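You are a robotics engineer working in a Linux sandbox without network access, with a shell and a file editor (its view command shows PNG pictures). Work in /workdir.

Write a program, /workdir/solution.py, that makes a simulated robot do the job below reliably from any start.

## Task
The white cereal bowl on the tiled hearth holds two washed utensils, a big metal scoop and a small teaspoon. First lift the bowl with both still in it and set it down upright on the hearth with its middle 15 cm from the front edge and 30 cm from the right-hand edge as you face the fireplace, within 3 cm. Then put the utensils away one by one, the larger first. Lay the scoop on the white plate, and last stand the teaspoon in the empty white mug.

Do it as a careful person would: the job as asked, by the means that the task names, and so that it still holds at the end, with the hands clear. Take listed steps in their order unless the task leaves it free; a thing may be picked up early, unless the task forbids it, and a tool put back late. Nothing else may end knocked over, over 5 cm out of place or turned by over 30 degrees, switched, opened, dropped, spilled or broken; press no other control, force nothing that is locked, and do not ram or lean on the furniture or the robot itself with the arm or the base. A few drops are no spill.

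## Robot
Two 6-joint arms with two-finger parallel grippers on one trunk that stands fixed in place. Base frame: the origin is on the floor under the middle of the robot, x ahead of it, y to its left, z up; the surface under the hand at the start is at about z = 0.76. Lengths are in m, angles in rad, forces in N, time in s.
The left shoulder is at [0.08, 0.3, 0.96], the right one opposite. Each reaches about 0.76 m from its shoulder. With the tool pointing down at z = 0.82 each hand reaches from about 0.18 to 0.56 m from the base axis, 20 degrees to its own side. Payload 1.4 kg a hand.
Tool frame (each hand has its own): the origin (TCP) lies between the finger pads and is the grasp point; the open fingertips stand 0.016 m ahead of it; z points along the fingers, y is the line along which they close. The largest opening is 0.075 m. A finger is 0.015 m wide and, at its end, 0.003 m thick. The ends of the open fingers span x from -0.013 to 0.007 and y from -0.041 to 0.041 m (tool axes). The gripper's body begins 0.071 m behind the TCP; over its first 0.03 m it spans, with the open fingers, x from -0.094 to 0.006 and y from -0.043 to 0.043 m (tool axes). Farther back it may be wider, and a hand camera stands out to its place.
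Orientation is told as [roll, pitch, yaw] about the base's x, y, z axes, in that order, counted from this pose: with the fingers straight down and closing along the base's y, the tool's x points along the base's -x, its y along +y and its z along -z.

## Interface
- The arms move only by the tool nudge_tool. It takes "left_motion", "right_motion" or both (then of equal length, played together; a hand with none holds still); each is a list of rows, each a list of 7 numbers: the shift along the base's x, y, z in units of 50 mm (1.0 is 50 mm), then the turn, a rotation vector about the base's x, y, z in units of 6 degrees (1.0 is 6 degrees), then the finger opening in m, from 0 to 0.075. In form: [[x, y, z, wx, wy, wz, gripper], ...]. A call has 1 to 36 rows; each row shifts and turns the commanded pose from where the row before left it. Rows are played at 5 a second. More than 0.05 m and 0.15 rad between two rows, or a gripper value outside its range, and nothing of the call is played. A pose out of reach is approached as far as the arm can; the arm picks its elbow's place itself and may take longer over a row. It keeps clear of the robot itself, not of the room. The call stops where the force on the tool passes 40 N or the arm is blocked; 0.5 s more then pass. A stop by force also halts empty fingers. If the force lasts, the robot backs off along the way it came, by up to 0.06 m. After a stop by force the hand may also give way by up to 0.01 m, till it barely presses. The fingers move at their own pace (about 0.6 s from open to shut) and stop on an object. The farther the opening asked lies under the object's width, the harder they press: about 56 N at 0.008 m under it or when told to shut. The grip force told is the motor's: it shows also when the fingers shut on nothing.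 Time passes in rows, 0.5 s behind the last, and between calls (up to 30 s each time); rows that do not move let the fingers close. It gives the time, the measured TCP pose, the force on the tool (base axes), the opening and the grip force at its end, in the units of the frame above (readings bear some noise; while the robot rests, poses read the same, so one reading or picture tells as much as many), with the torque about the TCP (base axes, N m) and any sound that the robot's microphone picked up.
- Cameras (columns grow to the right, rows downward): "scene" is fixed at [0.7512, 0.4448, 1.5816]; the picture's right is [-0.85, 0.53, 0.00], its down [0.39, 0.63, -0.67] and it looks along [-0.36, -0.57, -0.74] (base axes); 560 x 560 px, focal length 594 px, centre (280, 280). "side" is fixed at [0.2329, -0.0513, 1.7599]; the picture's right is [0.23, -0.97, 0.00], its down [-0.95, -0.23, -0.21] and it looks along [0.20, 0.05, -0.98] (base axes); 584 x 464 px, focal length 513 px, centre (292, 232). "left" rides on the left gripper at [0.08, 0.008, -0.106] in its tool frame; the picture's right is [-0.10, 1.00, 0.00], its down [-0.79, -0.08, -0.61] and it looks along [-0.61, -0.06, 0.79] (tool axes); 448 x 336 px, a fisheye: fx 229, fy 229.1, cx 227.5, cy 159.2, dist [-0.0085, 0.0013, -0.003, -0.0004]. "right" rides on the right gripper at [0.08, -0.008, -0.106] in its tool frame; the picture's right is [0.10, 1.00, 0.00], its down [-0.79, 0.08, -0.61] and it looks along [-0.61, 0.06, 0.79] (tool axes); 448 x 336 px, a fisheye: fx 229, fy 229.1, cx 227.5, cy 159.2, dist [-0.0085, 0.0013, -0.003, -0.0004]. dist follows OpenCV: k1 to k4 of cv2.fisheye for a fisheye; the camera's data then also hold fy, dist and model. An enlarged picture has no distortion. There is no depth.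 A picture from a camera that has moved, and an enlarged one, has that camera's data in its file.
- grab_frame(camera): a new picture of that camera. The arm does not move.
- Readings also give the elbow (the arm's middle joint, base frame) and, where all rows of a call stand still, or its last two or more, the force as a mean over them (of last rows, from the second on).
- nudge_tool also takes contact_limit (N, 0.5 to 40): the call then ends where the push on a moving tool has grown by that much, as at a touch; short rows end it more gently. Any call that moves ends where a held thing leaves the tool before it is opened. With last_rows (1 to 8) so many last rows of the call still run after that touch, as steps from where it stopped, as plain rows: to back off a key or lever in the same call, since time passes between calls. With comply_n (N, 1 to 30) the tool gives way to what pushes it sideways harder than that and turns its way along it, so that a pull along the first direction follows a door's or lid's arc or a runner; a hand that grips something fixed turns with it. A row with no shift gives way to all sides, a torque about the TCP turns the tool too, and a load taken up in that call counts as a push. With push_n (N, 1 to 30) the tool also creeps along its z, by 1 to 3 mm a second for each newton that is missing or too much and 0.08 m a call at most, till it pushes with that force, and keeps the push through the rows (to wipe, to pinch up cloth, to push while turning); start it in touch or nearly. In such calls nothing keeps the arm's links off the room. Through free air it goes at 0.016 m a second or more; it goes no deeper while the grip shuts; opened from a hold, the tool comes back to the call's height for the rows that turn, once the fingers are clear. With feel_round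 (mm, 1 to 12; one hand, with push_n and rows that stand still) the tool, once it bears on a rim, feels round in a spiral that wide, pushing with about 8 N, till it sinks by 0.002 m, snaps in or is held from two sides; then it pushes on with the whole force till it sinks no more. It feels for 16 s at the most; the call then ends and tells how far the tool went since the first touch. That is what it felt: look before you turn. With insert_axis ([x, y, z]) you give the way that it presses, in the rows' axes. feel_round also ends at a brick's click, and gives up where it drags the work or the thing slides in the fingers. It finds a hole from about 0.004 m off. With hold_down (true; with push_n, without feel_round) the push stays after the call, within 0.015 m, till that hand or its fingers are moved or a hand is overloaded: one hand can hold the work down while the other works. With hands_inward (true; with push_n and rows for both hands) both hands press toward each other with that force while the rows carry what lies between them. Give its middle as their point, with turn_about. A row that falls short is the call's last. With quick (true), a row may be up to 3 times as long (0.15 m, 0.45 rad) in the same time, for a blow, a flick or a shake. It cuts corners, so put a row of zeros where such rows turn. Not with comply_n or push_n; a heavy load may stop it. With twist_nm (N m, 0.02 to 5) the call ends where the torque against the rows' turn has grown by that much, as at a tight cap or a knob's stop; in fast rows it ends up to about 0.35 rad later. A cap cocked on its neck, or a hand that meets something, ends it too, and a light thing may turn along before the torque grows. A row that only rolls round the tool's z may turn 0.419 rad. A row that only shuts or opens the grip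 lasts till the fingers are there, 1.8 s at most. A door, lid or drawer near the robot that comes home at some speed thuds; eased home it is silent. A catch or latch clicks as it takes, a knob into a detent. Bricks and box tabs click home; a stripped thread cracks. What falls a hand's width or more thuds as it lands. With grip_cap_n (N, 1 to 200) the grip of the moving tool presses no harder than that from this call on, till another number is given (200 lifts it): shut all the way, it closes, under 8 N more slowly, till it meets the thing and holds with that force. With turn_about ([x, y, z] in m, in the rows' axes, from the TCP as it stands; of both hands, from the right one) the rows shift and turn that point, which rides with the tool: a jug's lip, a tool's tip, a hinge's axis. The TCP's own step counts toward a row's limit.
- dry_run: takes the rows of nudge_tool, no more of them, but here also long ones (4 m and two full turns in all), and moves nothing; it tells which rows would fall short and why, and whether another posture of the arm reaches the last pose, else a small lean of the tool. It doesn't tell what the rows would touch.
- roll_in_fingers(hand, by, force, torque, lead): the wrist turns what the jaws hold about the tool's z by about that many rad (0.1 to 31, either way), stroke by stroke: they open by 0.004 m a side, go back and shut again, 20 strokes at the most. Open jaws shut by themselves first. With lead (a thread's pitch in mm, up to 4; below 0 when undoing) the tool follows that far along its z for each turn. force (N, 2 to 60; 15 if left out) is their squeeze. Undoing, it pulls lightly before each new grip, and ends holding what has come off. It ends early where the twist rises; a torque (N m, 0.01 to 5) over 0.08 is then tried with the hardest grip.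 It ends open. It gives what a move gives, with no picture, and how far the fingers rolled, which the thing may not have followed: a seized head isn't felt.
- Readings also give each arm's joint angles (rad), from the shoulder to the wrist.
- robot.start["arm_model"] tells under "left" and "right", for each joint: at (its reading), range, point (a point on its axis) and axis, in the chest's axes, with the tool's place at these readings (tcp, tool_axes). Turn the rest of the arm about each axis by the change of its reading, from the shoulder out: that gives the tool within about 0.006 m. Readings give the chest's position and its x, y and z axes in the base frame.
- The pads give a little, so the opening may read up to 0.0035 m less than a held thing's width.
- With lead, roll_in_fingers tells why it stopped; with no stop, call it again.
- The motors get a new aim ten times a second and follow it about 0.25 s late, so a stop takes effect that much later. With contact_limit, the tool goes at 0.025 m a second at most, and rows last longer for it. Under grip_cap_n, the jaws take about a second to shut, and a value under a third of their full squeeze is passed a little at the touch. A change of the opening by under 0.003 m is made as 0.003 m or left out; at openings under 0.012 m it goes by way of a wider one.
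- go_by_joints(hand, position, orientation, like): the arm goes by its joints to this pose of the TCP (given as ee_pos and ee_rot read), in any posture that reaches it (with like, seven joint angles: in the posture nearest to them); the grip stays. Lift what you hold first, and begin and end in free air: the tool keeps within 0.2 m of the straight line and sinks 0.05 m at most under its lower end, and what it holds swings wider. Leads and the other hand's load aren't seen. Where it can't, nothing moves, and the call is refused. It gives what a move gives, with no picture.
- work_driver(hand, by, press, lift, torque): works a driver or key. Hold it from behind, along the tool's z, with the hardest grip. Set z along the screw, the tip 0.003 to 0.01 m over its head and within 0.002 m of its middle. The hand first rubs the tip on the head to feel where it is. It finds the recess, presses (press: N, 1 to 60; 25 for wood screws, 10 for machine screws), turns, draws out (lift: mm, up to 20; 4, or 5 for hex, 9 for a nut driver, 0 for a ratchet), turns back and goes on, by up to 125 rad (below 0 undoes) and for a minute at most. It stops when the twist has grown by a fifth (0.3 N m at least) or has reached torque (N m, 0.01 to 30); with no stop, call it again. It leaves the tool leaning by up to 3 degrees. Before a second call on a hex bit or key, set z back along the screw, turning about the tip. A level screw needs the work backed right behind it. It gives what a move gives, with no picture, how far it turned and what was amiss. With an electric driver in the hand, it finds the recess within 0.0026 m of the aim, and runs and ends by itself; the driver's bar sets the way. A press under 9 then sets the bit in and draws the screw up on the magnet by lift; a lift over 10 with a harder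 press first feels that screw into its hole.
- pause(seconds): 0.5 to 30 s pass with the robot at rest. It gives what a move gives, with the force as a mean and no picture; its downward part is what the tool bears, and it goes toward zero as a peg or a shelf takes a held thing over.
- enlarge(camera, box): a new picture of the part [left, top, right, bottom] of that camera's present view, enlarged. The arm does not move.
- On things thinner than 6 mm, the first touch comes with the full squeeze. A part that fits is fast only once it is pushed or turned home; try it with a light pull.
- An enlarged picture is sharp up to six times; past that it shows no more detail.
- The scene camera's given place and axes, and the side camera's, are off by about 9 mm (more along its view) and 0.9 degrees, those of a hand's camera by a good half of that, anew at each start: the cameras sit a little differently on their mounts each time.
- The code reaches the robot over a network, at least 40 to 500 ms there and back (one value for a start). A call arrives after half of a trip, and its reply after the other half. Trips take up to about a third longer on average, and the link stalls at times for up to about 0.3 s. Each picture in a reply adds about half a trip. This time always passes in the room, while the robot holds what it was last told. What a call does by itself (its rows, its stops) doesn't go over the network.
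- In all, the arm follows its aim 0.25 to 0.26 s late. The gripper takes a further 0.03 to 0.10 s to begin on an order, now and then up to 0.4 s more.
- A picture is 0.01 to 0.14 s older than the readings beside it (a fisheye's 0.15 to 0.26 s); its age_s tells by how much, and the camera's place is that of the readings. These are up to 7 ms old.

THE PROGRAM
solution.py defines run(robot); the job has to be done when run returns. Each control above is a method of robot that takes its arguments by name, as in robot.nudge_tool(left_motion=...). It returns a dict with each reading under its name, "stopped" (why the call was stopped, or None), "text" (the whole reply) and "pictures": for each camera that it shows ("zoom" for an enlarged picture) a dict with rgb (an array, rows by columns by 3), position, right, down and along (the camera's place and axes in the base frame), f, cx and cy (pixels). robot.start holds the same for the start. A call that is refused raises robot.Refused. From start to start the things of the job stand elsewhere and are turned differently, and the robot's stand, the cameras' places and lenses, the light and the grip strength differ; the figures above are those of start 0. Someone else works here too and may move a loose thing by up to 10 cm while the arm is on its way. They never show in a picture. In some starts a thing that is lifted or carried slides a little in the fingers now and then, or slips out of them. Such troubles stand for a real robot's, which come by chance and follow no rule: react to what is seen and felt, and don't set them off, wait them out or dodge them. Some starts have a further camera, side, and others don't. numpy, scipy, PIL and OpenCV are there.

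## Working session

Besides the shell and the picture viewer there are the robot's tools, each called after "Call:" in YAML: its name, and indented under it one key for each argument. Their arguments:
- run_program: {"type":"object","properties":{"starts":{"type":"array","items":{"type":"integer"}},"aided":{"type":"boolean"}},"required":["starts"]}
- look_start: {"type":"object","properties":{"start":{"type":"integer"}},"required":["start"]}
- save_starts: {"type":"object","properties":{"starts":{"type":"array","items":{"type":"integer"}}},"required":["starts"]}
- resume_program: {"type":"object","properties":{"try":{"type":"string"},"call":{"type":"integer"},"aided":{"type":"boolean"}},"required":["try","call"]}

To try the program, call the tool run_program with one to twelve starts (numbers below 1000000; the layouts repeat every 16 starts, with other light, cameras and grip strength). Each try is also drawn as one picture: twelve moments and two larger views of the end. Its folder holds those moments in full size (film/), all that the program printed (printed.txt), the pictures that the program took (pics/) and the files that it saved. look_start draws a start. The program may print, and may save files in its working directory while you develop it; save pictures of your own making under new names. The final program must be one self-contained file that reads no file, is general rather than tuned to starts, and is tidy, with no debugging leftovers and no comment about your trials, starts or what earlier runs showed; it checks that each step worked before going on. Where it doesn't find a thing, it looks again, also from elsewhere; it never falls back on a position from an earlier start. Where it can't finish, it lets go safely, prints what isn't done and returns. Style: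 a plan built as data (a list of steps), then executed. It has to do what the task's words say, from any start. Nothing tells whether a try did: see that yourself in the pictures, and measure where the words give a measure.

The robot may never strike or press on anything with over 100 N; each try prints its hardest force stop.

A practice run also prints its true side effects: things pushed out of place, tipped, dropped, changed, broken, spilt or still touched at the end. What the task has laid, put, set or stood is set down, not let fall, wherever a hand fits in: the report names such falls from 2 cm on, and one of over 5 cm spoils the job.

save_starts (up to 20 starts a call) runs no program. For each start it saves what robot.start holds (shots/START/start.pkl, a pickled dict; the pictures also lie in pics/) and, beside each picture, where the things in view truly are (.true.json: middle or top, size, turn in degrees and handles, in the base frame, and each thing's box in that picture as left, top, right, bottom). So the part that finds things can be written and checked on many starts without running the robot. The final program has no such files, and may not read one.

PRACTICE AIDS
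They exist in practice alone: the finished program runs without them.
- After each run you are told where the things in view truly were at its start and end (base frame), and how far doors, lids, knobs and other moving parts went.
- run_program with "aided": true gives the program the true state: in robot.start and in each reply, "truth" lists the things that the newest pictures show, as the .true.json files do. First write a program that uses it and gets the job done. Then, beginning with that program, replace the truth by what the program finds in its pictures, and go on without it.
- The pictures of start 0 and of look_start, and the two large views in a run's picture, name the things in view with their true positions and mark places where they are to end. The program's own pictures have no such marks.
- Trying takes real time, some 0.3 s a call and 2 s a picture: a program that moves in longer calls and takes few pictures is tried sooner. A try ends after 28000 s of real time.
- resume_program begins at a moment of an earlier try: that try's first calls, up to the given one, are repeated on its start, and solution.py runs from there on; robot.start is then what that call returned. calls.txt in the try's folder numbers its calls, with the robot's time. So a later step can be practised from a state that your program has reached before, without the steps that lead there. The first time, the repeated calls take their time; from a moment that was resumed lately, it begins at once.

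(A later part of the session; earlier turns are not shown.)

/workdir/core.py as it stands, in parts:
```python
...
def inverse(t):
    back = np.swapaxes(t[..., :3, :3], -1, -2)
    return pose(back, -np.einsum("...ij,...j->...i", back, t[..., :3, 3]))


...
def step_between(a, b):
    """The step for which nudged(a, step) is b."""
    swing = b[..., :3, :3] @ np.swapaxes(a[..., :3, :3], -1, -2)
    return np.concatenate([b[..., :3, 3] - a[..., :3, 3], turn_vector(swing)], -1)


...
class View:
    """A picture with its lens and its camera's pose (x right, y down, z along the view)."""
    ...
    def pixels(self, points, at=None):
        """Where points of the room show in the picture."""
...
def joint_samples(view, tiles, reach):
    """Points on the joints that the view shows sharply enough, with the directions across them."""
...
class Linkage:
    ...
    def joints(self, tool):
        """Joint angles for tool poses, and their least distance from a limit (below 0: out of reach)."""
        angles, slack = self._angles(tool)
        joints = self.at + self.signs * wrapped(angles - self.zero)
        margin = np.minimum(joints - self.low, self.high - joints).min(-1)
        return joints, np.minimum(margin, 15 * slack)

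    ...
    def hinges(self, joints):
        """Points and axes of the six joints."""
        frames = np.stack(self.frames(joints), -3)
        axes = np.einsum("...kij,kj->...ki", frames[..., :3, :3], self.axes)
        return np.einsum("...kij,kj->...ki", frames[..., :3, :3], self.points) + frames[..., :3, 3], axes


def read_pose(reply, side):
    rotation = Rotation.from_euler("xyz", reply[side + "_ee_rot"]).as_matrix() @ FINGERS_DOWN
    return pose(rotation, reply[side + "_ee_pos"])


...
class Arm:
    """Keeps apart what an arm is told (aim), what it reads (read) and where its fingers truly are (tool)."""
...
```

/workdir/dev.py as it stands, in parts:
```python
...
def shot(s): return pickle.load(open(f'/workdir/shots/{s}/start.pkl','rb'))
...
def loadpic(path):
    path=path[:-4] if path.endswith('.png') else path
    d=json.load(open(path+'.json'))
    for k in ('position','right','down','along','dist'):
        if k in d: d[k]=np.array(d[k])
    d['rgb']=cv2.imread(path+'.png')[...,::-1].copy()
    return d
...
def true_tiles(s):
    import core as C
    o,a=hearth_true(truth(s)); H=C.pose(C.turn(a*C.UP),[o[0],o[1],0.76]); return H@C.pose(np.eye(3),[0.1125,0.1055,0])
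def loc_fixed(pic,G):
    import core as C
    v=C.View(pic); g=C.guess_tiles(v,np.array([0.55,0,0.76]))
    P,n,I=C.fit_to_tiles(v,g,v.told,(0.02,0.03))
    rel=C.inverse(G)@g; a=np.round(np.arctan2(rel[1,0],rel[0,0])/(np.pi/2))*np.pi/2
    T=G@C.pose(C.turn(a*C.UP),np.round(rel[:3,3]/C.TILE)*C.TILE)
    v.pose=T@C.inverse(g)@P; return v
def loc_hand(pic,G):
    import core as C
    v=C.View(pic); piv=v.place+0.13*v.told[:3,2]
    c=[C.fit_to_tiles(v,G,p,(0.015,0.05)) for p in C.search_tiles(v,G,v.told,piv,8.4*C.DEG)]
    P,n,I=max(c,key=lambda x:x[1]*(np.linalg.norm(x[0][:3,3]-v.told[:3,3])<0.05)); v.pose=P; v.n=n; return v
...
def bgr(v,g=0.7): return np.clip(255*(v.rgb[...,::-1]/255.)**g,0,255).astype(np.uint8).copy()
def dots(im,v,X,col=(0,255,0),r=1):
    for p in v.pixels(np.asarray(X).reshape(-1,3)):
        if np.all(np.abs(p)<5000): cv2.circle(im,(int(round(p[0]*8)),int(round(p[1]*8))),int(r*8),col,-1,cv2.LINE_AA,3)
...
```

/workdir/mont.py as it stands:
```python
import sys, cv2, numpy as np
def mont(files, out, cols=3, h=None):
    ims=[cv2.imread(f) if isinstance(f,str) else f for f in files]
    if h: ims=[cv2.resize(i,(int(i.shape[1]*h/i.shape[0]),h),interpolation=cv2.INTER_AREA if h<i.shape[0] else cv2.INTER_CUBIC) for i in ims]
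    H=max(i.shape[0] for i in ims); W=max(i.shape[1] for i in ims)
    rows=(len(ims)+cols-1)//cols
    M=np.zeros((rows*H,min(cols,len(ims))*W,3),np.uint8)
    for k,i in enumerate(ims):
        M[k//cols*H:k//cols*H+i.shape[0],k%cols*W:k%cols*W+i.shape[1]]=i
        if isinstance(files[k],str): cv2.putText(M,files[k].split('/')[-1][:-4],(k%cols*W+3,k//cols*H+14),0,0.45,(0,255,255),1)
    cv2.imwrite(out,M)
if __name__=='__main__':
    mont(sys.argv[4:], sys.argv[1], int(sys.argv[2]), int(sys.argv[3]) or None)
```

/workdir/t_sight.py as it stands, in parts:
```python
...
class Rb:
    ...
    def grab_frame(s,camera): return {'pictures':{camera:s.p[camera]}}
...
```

```bash
cd /workdir && grep "placed\|True\|False" runs/007_start9/log.txt | cut -c1-110 | head -30; python3 -c "
from dev import *; from core import *; import mont
np.set_printoptions(precision=1,suppress=True,linewidth=170)
G=true_tiles(9); ims=[]
for f in sorted(glob.glob('runs/007_start9/pics/*_right.png'))[:12]:
    v=loc_hand(loadpic(f),G); print(f[-14:],v.n,v.told[:3,3]*1000,step_between(v.told,v.pose)*1000)
    im=bgr(v); P,_=joint_samples(v,G,0.7); dots(im,v,P); ims.append(im)
mont.mont(ims[4:],'v/m.png',4,None)
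"
```

```text
[6 t=6] left True [ 1.43  -0.85  -0.465 -0.676  2.266 -0.884] 0.0050606533844172906
[8 t=11] left True [-1.838 -1.575 -0.193 16.907  9.286  5.109] 0.006181115375908826
[10 t=17] left True [-4.239 -0.814 -1.609  7.323 -2.023 -0.199] 0.005809059671003739
[15 t=27] right True [ 5.84  -1.803 -1.656 -1.209  1.98  -1.408] 0.004986537491861707
[17 t=30] right True [-2.933 -0.896  6.006 10.727 -0.754  5.443] 0.005803185931019999
[19 t=34] right True [-0.238  5.893  0.274 -1.667 13.772 -4.759] 0.00537645400234722
[31 t=50]   placed True jump [ -5.45   -3.207  -2.01  -16.643   0.314  -7.11 ]
[47 t=72]   placed True jump [-12.193  -5.231   0.611  -1.698  -2.158  -2.289]
[54 t=78]   placed False jump [0. 0. 0. 0. 0. 0.]
[61 t=90]   placed False jump [0. 0. 0. 0. 0. 0.]
[74 t=108]   placed False jump [0. 0. 0. 0. 0. 0.]
[82 t=115]   placed False jump [0. 0. 0. 0. 0. 0.]
[89 t=127]   placed True jump [10.351 11.348 -1.97   9.323  0.269  9.749]
[103 t=145]   placed True jump [-0.105  0.473  0.846  0.898 -0.265 -1.19 ]
[109 t=151]   placed True jump [ 0.13   0.507 -0.409  0.456 -0.677  3.012]
[115 t=160]   placed True jump [-4.707 -8.079 -0.707  1.32  -1.522  0.954]
[127 t=177]   placed True jump [-9.075 -6.165 -1.565 -3.72   6.836  0.703]
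[134 t=184]   placed True jump [ 9.334  6.69   1.662  2.691 -6.623 -1.478]
[142 t=196]   placed True jump [ 3.94   3.292 -0.693 11.486 -5.127  0.312]
[157 t=218]   placed True jump [  1.932   2.665  -0.116   6.152 -15.038   0.033]
[164 t=226]   placed True jump [-3.016 -1.34   0.447 -5.834 15.967  0.608]
[171 t=235]   placed True jump [  2.659   5.409   3.31    5.369  -6.499 -12.855]
[185 t=256]   placed True jump [-3.632  1.268  3.713 10.218  2.952  9.631]
[193 t=264]   placed True jump [  0.683   0.291  -2.904 -10.889  -3.843  -6.589]
/000_right.png 180 [ 319.6 -310.2  994. ] [  -7.6    4.7  -15.3  -24.6 -117.6   -6.4]
/015_right.png 179 [ 319.6 -310.3  994. ] [  -7.6    5.   -15.3  -24.5 -117.6   -5.8]
/018_right.png 232 [ 338.7 -308.1 1076.8] [  -8.1    4.2  -14.9  -25.  -116.5   -7.1]
/021_right.png 188 [ 380.7 -183.3 1059.4] [  -4.1    7.    -4.3    0.5 -120.1  -18.5]
/024_right.png 224 [ 412.8 -327.2 1065.5] [  -8.6   11.5   -3.8    0.2 -115.6  -15.9]
/037_right.png 63 [ 586.8 -182.3  874.5] [ -16.4   16.4   11.7   10.6 -102.2  -27.3]
/056_right.png 37 [ 616.6 -157.4  820.3] [ -29.9   11.    12.2   10.2 -101.8  -28.8]
/064_right.png 11 [ 614.4 -158.2  831. ] [  -5.    12.7  -18.4  122.1 -145.9 -148.3]
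/072_right.png 18 [ 305.7 -388.4  839.4] [ 10.9   0.7  -9.1  57.1 -48.8  85.1]
/088_right.png 25 [ 331.  -395.1  819.6] [ 10.3   3.3 -18.1 125.3 -49.6  92.9]
/097_right.png 26 [ 316.3 -411.3  869. ] [ -3.4   8.8   0.1 -48.3 -77.3  18.4]
/106_right.png 124 [ 375.5 -312.1  970.3] [  -7.1   -6.2   -5.8  -57.  -105.1  -19.1]
```

View /workdir/v/m.png

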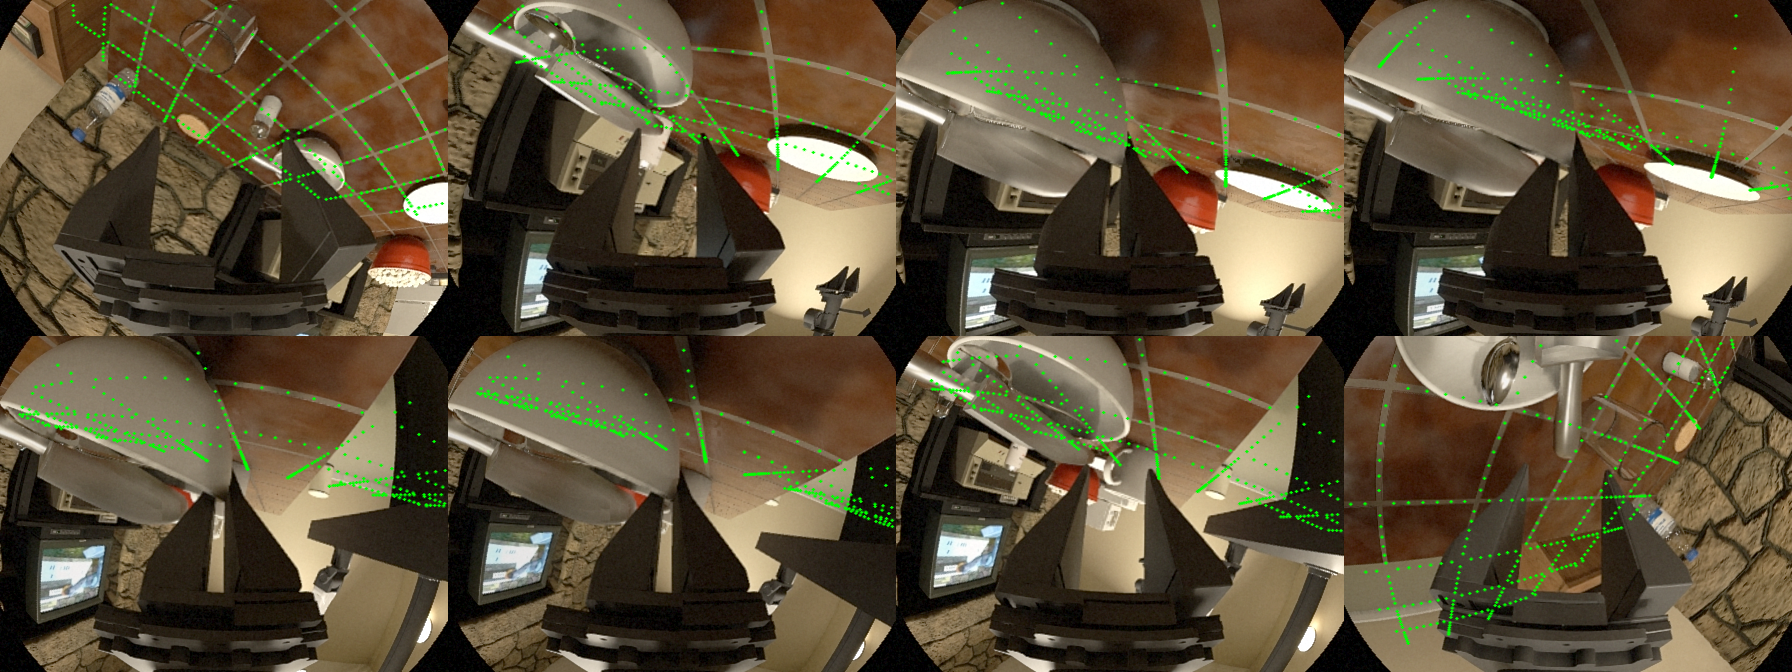

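```bash
cd /workdir && python3 -c "
from dev import *; from core import *
np.set_printoptions(precision=3,suppress=True,linewidth=170)
class Rb: pass
rb=Rb(); rb.start=shot(9); a=Arm(rb,'right')
for n in('037','056','064','072','088','097'):
    v=View(loadpic(f'runs/007_start9/pics/{n}_right')); T=v.told@inverse(a.mount); print(n,T[:3,3],T[:3,2],*a.link.joints(T))
"; cat runs/007_start9/pics/064_right.json
```

```text
037 [ 0.646 -0.065  0.855] [ 0.464  0.554 -0.691] [ 0.323  1.04   0.922  0.453  1.183 -0.688] 0.445283282575992
056 [ 0.675 -0.04   0.803] [ 0.471  0.566 -0.676] [ 0.345  1.348  0.531  0.509  1.188 -0.669] 0.08165214425400469
064 [ 0.673 -0.04   0.812] [ 0.45   0.562 -0.694] [ 0.344  1.403  0.373  0.642  1.184 -0.666] 0.017009409138649678
072 [ 0.334 -0.259  0.833] [ 0.266  0.727 -0.633] [-0.218  0.11   2.48   0.391  0.697 -1.487] 0.572682962644202
088 [ 0.359 -0.265  0.816] [ 0.327  0.731 -0.599] [-0.237  0.212  2.488  0.203  0.664 -1.523] 0.5361096562786232
097 [ 0.345 -0.282  0.867] [ 0.318  0.736 -0.597] [-0.318  0.05   2.395  0.576  0.646 -1.646] 0.4135571124588422
{"position": [0.6144, -0.1582, 0.831], "right": [-0.8835, 0.3943, -0.2527], "down": [-0.1716, 0.2294, 0.958], "along": [0.4358, 0.8899, -0.135], "f": 229.0, "cx": 227.5, "cy": 159.2, "fy": 229.1, "dist": [-0.0085, 0.0013, -0.003, -0.0004], "model": "fisheye", "age_s": 0.178}
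```

```bash
cd /workdir && cat > solution.py <<'EOF'
def run(robot):
    def show(r):
        print(r['time'],r['right_ee_pos'],r['right_ee_rot'],r['right_joint angles'],r['right_contact_force'],r['right_torque'],r['right_width'])
    show(robot.start); print(robot.start['text'][:600])
    show(robot.pause(seconds=1)); show(robot.pause(seconds=2))
    for k in range(3):
        r=robot.nudge_tool(right_motion=[[-0.1,-0.04,0.1,0,0,0,0]]*4); show(r)
        print([(t['centre'],t['tilt']) for t in r.get('truth',[]) if t['name']=='cereal bowl'])
EOF
```

```text
(no output)
```

Call:
resume_program:
  try: "runs/007_start9"
  call: 48
  aided: true

```text
start 9: the program ran to its end; ended at 90 s after 5 calls; force stops 0; side effects: snack bowl is still touched; picture: runs/008_start9/film.png
truly, at the start (base frame, m): cereal bowl middle [0.718, -0.07, 0.794], turned -90.0 degrees; hearth front strip top [0.395, 0.35, 0.76], turned -90.0 degrees; popcorn scoop middle [0.743, -0.074, 0.841], turned -77.0 degrees; side plate middle [0.524, 0.219, 0.77], turned -9.0 degrees; teaspoon middle [0.718, -0.071, 0.824], turned -90.0 degrees; mug middle [0.401, -0.011, 0.807], turned -65.0 degrees; tumbler middle [0.61, -0.35, 0.806], turned -90.0 degrees; salt shaker middle [0.698, -0.21, 0.804], turned -90.0 degrees; popcorn bowl middle [0.715, 0.487, 0.825], turned -90.0 degrees
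truly, at the end (base frame, m): cereal bowl middle [0.618, -0.106, 0.798], turned -91.0 degrees; hearth front strip top [0.395, 0.35, 0.76], turned -90.0 degrees; popcorn scoop middle [0.662, -0.11, 0.838], turned -56.0 degrees; side plate middle [0.524, 0.219, 0.77], turned -9.0 degrees; teaspoon middle [0.619, -0.106, 0.83], turned -95.0 degrees; mug middle [0.401, -0.011, 0.807], turned -65.0 degrees; salt shaker middle [0.698, -0.21, 0.804], turned -90.0 degrees; tumbler middle [0.61, -0.35, 0.806], turned -90.0 degrees; orange drink can middle [0.861, 0.232, 0.825], turned -108.0 degrees
78.1 [0.6402, -0.0508, 0.7683] [-0.082, -0.661, 1.133] [0.346, 1.45, 0.0, 0.37, 0.764, 1.185, -0.648] [9.1, 2.9, -8.3] [0.11, 0.55, -0.03] 0.0051
time: 78.1
left_ee_pos: [0.2665, 0.5579, 0.9773]
left_ee_rot: [0.009, -0.26, 0.927]
left_contact_force: [0.9, 1.6, 1.2]
left_torque: [0.0, -0.01, 0.06]
left_width: 0.075
left_gripper_force: 0.0
left_joint angles: [-0.89, 0.15, 0.0, 1.662, 1.072, 1.588, 0.035]
left_elbow: [0.097, 0.346, 1.221]
right_ee_pos: [0.6402, -0.0508, 0.7683]
right_ee_rot: [-0.082, -0.661, 1.133]
right_contact_force: [9.1, 2.9, -8.3]
right_torque: [0.11, 0.55, -0.03]
right_width: 0.0051
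right_gripper_force: 51.8
right_joint angles: [0.346, 1.45, 0.0, 0.37, 0.764, 1.185, -0.648]
right_elbow: [0.325, -0.205, 0.992]
right j
79.9 [0.6624, -0.0433, 0.7977] [-0.19, -0.736, 1.204] [0.344, 1.438, 0.0, 0.326, 0.709, 1.183, -0.651] [7.0, 3.1, -6.0] [0.06, 0.22, -0.05] 0.0051
82.8 [0.6727, -0.0403, 0.8114] [-0.26, -0.768, 1.266] [0.344, 1.426, 0.0, 0.328, 0.667, 1.183, -0.667] [5.9, 1.6, -4.0] [0.08, 0.05, -0.01] 0.0051
85.0 [0.6686, -0.0423, 0.8855] [-0.424, -0.84, 1.386] [0.344, 1.068, 0.0, 0.817, 0.403, 1.182, -0.674] [-17.3, -6.0, -1.0] [0.02, -0.2, -0.11] 0.0051
[([0.625, -0.105, 0.796], 4)]
87.2 [0.677, -0.0394, 0.9545] [-0.743, -0.915, 1.65] [0.342, 0.894, 0.0, 1.018, 0.168, 1.175, -0.693] [-12.7, -3.9, -2.2] [0.12, -0.15, -0.01] 0.0051
[([0.633, -0.102, 0.795], 3)]
89.3 [0.6286, -0.0579, 0.8913] [-0.403, -0.839, 1.374] [0.339, 0.845, 0.0, 1.206, 0.251, 1.173, -0.674] [-12.1, -4.1, -3.9] [0.06, -0.07, 0.1] 0.0051
[([0.619, -0.106, 0.798], 7)]
```

```bash
cd /workdir && ls runs/008_start9/film; python3 mont.py v/m.png 6 330 runs/008_start9/film/*.png
```

```text
00_0s.png
01_6s.png
02_22s.png
03_27s.png
04_34s.png
05_39s.png
06_55s.png
07_61s.png
08_67s.png
09_72s.png
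10_85s.png
11_90s.png
```

```bash
cd /workdir && python3 -c "
import cv2,mont
fs=['runs/008_start9/film/%s.png'%n for n in('08_67s','09_72s','10_85s','11_90s')]+['runs/007_start9/film/%s.png'%n for n in('04_90s','05_108s')]
mont.mont(fs,'v/m.png',3,560)"
```

```text
(no output)
```

View /workdir/v/m.png

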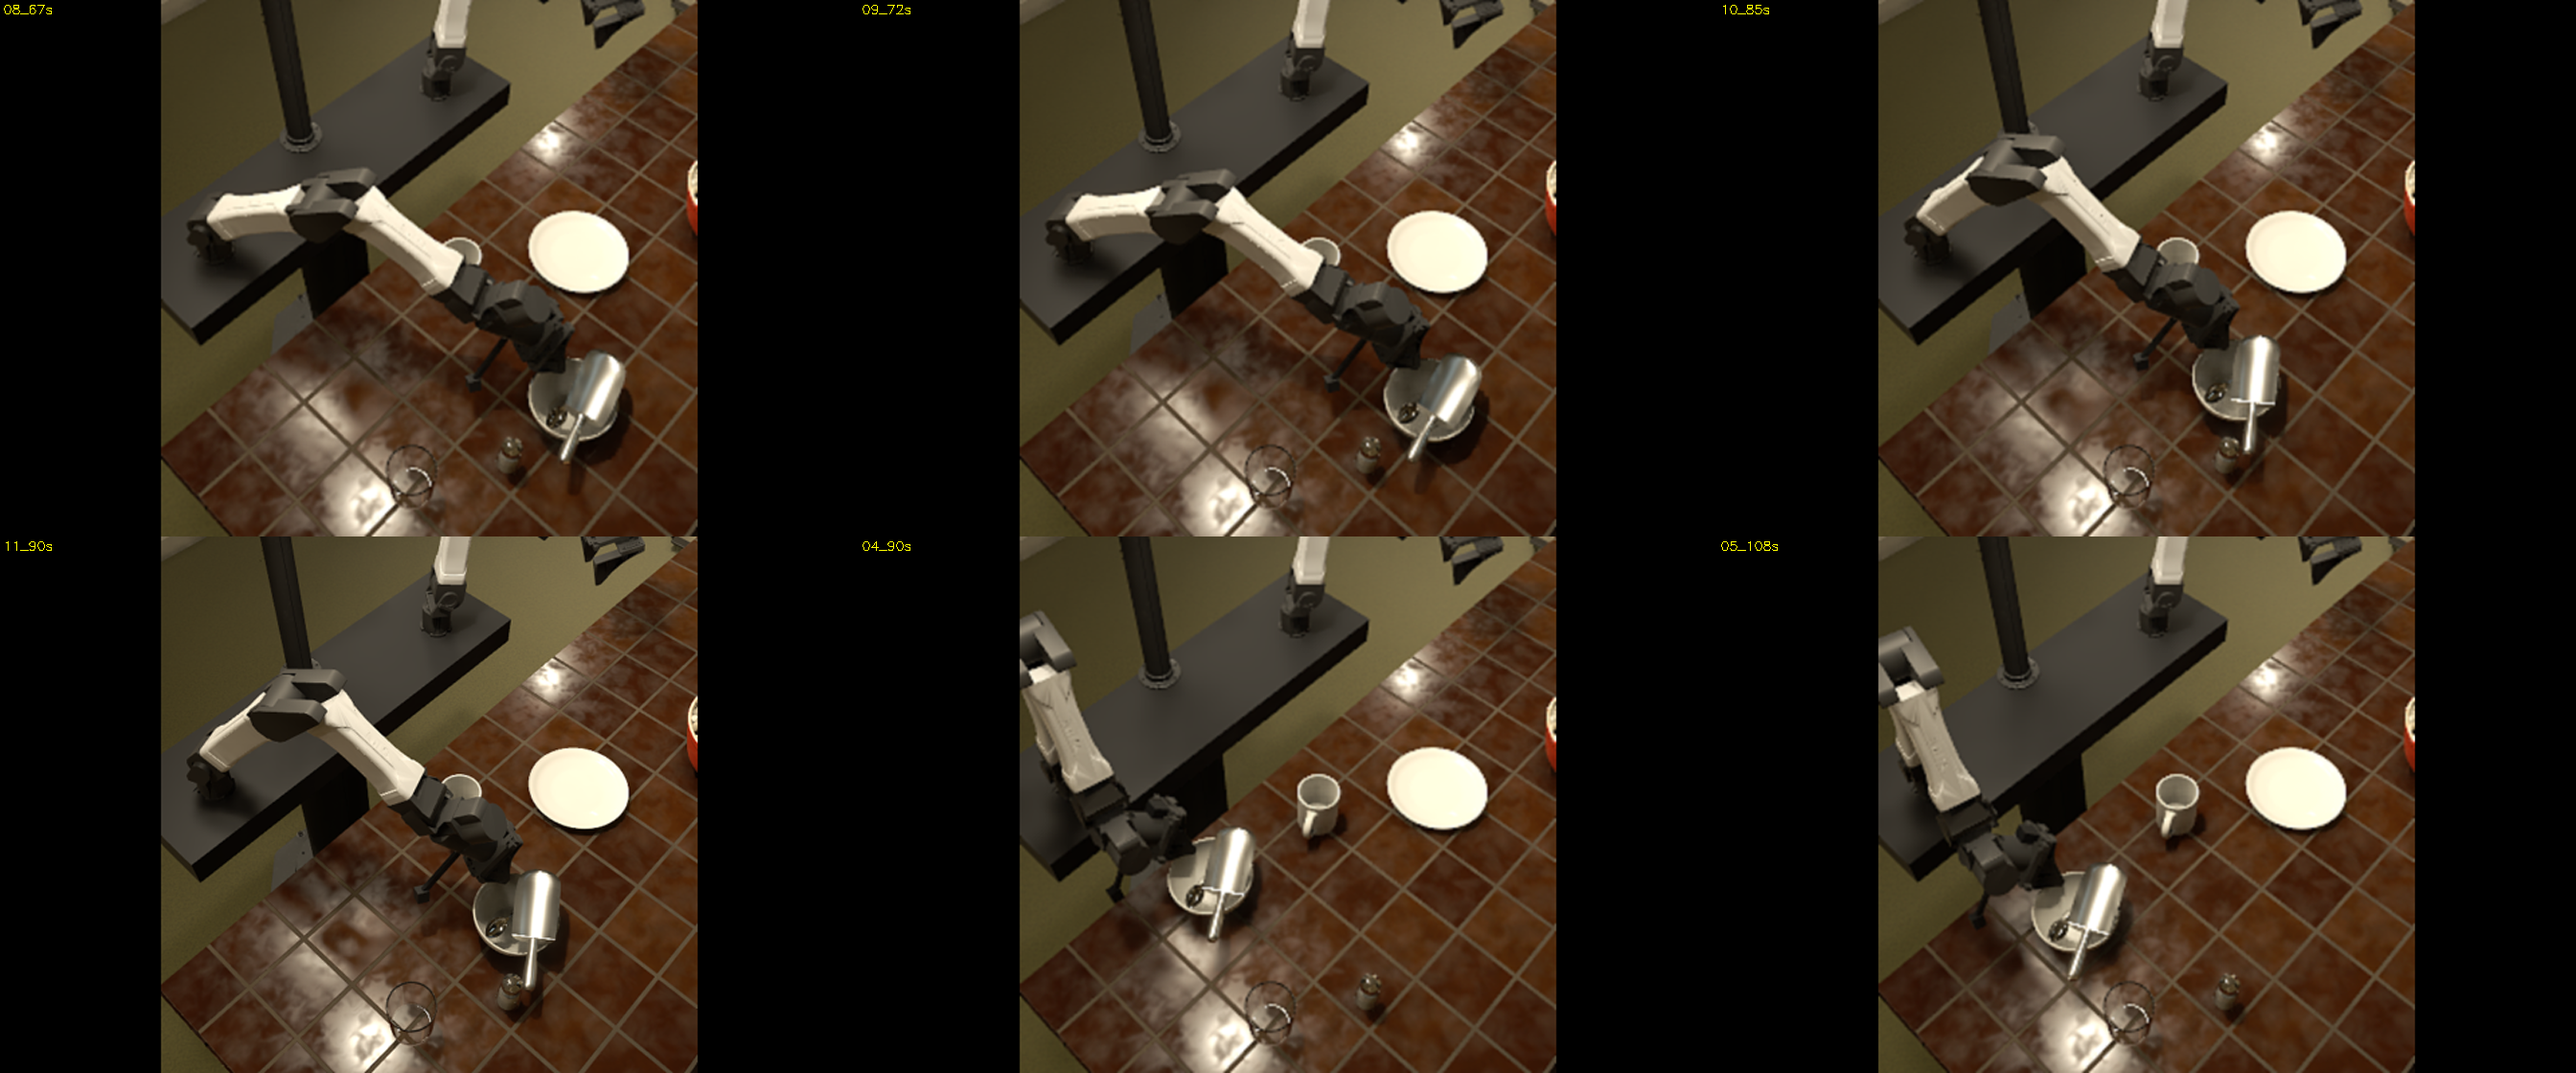

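```bash
cd /workdir && cat > solution.py <<'EOF'
import pickle
def run(robot):
    log=[]
    def show(r):
        b=[(t['centre'],t['tilt']) for t in r.get('truth',[]) if t['name']=='cereal bowl']
        q=r['right_joint angles']
        print(r['time'],r['right_ee_pos'],[q[1],q[3],q[4]],r['right_contact_force'],b); return r
    def pic(r): log.append((r,robot.grab_frame(camera='scene')['pictures']['scene'],robot.pause(seconds=0.5)))
    for k in range(5): r=show(robot.pause(seconds=0.5))
    pic(r)
    for j in range(3):
        r=show(robot.nudge_tool(right_motion=[[-0.1,-0.04,0.1,0,0,0,0]]*4))
        for k in range(4): r=show(robot.pause(seconds=0.5))
        pic(r)
    pickle.dump(log,open('log.pkl','wb'))
EOF
```

```text
(no output)
```

Call:
resume_program:
  try: "runs/007_start9"
  call: 48
  aided: true

```text
start 9: the program ran to its end; ended at 115 s after 28 calls; force stops 0; side effects: snack bowl is still touched; picture: runs/009_start9/film.png
truly, at the start (base frame, m): cereal bowl middle [0.718, -0.07, 0.794], turned -90.0 degrees; hearth front strip top [0.395, 0.35, 0.76], turned -90.0 degrees; popcorn scoop middle [0.743, -0.074, 0.841], turned -77.0 degrees; side plate middle [0.524, 0.219, 0.77], turned -9.0 degrees; teaspoon middle [0.718, -0.071, 0.824], turned -90.0 degrees; mug middle [0.401, -0.011, 0.807], turned -65.0 degrees; tumbler middle [0.61, -0.35, 0.806], turned -90.0 degrees; salt shaker middle [0.698, -0.21, 0.804], turned -90.0 degrees; popcorn bowl middle [0.715, 0.487, 0.825], turned -90.0 degrees
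truly, at the end (base frame, m): cereal bowl middle [0.65, -0.095, 0.833], turned -92.0 degrees; hearth front strip top [0.395, 0.35, 0.76], turned -90.0 degrees; popcorn scoop middle [0.693, -0.1, 0.873], turned -58.0 degrees; side plate middle [0.524, 0.219, 0.77], turned -9.0 degrees; teaspoon middle [0.65, -0.095, 0.865], turned -96.0 degrees; mug middle [0.401, -0.011, 0.807], turned -65.0 degrees; salt shaker middle [0.698, -0.21, 0.804], turned -90.0 degrees; tumbler middle [0.61, -0.35, 0.806], turned -90.0 degrees; orange can ring pull middle [0.864, 0.231, 0.888], turned to -0.0 degrees (shut 0.0, open 100.0); orange drink can middle [0.861, 0.232, 0.825], turned -108.0 degrees; coaster middle [0.955, -0.29, 0.763], turned -90.0 degrees
truly, parts that move: orange can ring pull turns from 0 (shut) to 100 (open) degrees: -0 at the start, -0 to -0 on the way, -0 at the end; recorder record button slides from 0 (shut) to 2 (open) mm: -0 at the start, -0 to -0 on the way, -0 at the end; recorder pause button slides from 0 (shut) to 2 (open) mm: -0 at the start, -0 to -0 on the way, -0 at the end
79.4 [0.6502, -0.0474, 0.7813] [1.454, 0.332, 0.75] [4.8, 2.2, -5.6] [([0.683, -0.082, 0.796], 4)]
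80.8 [0.6728, -0.0403, 0.8115] [1.426, 0.326, 0.667] [6.1, 1.8, -4.0] [([0.679, -0.084, 0.795], 2)]
82.2 [0.6727, -0.0403, 0.8114] [1.426, 0.326, 0.667] [7.7, 2.2, -3.9] [([0.679, -0.084, 0.795], 2)]
83.5 [0.6727, -0.0403, 0.8114] [1.424, 0.328, 0.667] [7.8, 2.4, -4.1] [([0.679, -0.084, 0.795], 2)]
84.9 [0.6726, -0.0404, 0.8113] [1.424, 0.328, 0.667] [6.8, 1.8, -4.5] [([0.679, -0.084, 0.795], 2)]
88.9 [0.6686, -0.0416, 0.8793] [1.086, 0.803, 0.408] [-9.1, -3.7, -0.4] [([0.627, -0.105, 0.796], 4)]
90.3 [0.6874, -0.036, 0.929] [1.045, 0.777, 0.339] [-15.2, -5.4, 5.9] [([0.653, -0.095, 0.796], 3)]
91.7 [0.6746, -0.0405, 0.8981] [1.068, 0.792, 0.398] [-16.4, -6.2, 3.0] [([0.663, -0.091, 0.797], 5)]
93.1 [0.6507, -0.0487, 0.8477] [1.108, 0.822, 0.476] [-16.2, -6.0, -2.8] [([0.671, -0.087, 0.797], 6)]
94.5 [0.6399, -0.0522, 0.8296] [1.127, 0.826, 0.513] [-16.2, -5.2, -4.6] [([0.684, -0.082, 0.813], 5)]
98.0 [0.6166, -0.0613, 0.823] [1.03, 1.025, 0.45] [3.2, 1.5, -7.7] [([0.664, -0.09, 0.804], 8)]
99.4 [0.6165, -0.061, 0.823] [1.03, 1.025, 0.45] [-0.8, -1.3, -6.5] [([0.664, -0.089, 0.804], 8)]
100.7 [0.6166, -0.061, 0.8232] [1.03, 1.025, 0.45] [0.4, 0.3, -7.8] [([0.664, -0.089, 0.804], 8)]
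102.1 [0.6167, -0.061, 0.8234] [1.03, 1.025, 0.45] [0.3, -0.1, -6.7] [([0.664, -0.089, 0.804], 8)]
103.4 [0.6167, -0.0607, 0.8235] [1.03, 1.023, 0.45] [0.5, -0.5, -6.9] [([0.664, -0.089, 0.805], 8)]
107.0 [0.601, -0.0663, 0.8514] [0.902, 1.157, 0.431] [7.9, 2.2, -5.9] [([0.65, -0.095, 0.833], 7)]
108.4 [0.6012, -0.0671, 0.8508] [0.902, 1.157, 0.431] [6.3, 2.7, -6.2] [([0.65, -0.095, 0.833], 7)]
109.7 [0.6012, -0.0671, 0.8509] [0.902, 1.159, 0.431] [6.0, 3.2, -5.1] [([0.65, -0.095, 0.833], 7)]
111.0 [0.6011, -0.0671, 0.8509] [0.902, 1.159, 0.431] [6.9, 2.9, -6.5] [([0.65, -0.095, 0.833], 7)]
112.4 [0.6011, -0.0671, 0.851] [0.901, 1.159, 0.431] [7.0, 1.3, -5.3] [([0.65, -0.095, 0.833], 7)]
```

```bash
cd /workdir && cat > t_x.py <<'EOF'
from dev import *; from core import *; import mont
np.set_printoptions(precision=3,suppress=True,linewidth=170)
class Rb: pass
rb=Rb(); rb.start=shot(9); a=Arm(rb,'right'); G=true_tiles(9); v0=loc_fixed(rb.start['pictures']['scene'],G)
ims=[]
def draw(v,T):
    v.pose=v0.pose; im=cv2.resize(bgr(v,0.5),None,fx=1.5,fy=1.5); q,_=a.link.joints(T); P=np.r_[a.link.hinges(q)[0][[1,2,3,4]],[T[:3,3]]]
    cv2.polylines(im,[(v.pixels(P)*1.5).astype(np.int32)],False,(0,255,0),1); ims.append(im[150:700,:720])
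T=View(loadpic('runs/007_start9/pics/056_right')).told@inverse(a.mount)
draw(View(loadpic(sorted(glob.glob('runs/007_start9/pics/05[0-5]_scene.png')+glob.glob('runs/007_start9/pics/04[89]_scene.png'))[-1])),T)
for r,p,r2 in pickle.load(open('runs/009_start9/log.pkl','rb'))[:3]:
    print(r['right_ee_pos'],r2['right_ee_pos'],r['right_elbow'],r['chest position']); draw(View(p),read_pose(r,'right'))
mont.mont(ims,'v/m.png',2,None)
EOF
python3 t_x.py
```

```text
[0.6726, -0.0404, 0.8113] [0.6725, -0.0404, 0.8113] [0.3249, -0.2049, 0.9979] [0.0001, 0.0, 0.9598]
[0.6399, -0.0522, 0.8296] [0.64, -0.0521, 0.8296] [0.303, -0.213, 1.073] [0.0001, 0.0, 0.9598]
[0.6167, -0.0607, 0.8235] [0.6168, -0.0607, 0.8238] [0.292, -0.2171, 1.096] [0.0001, 0.0, 0.9598]
```

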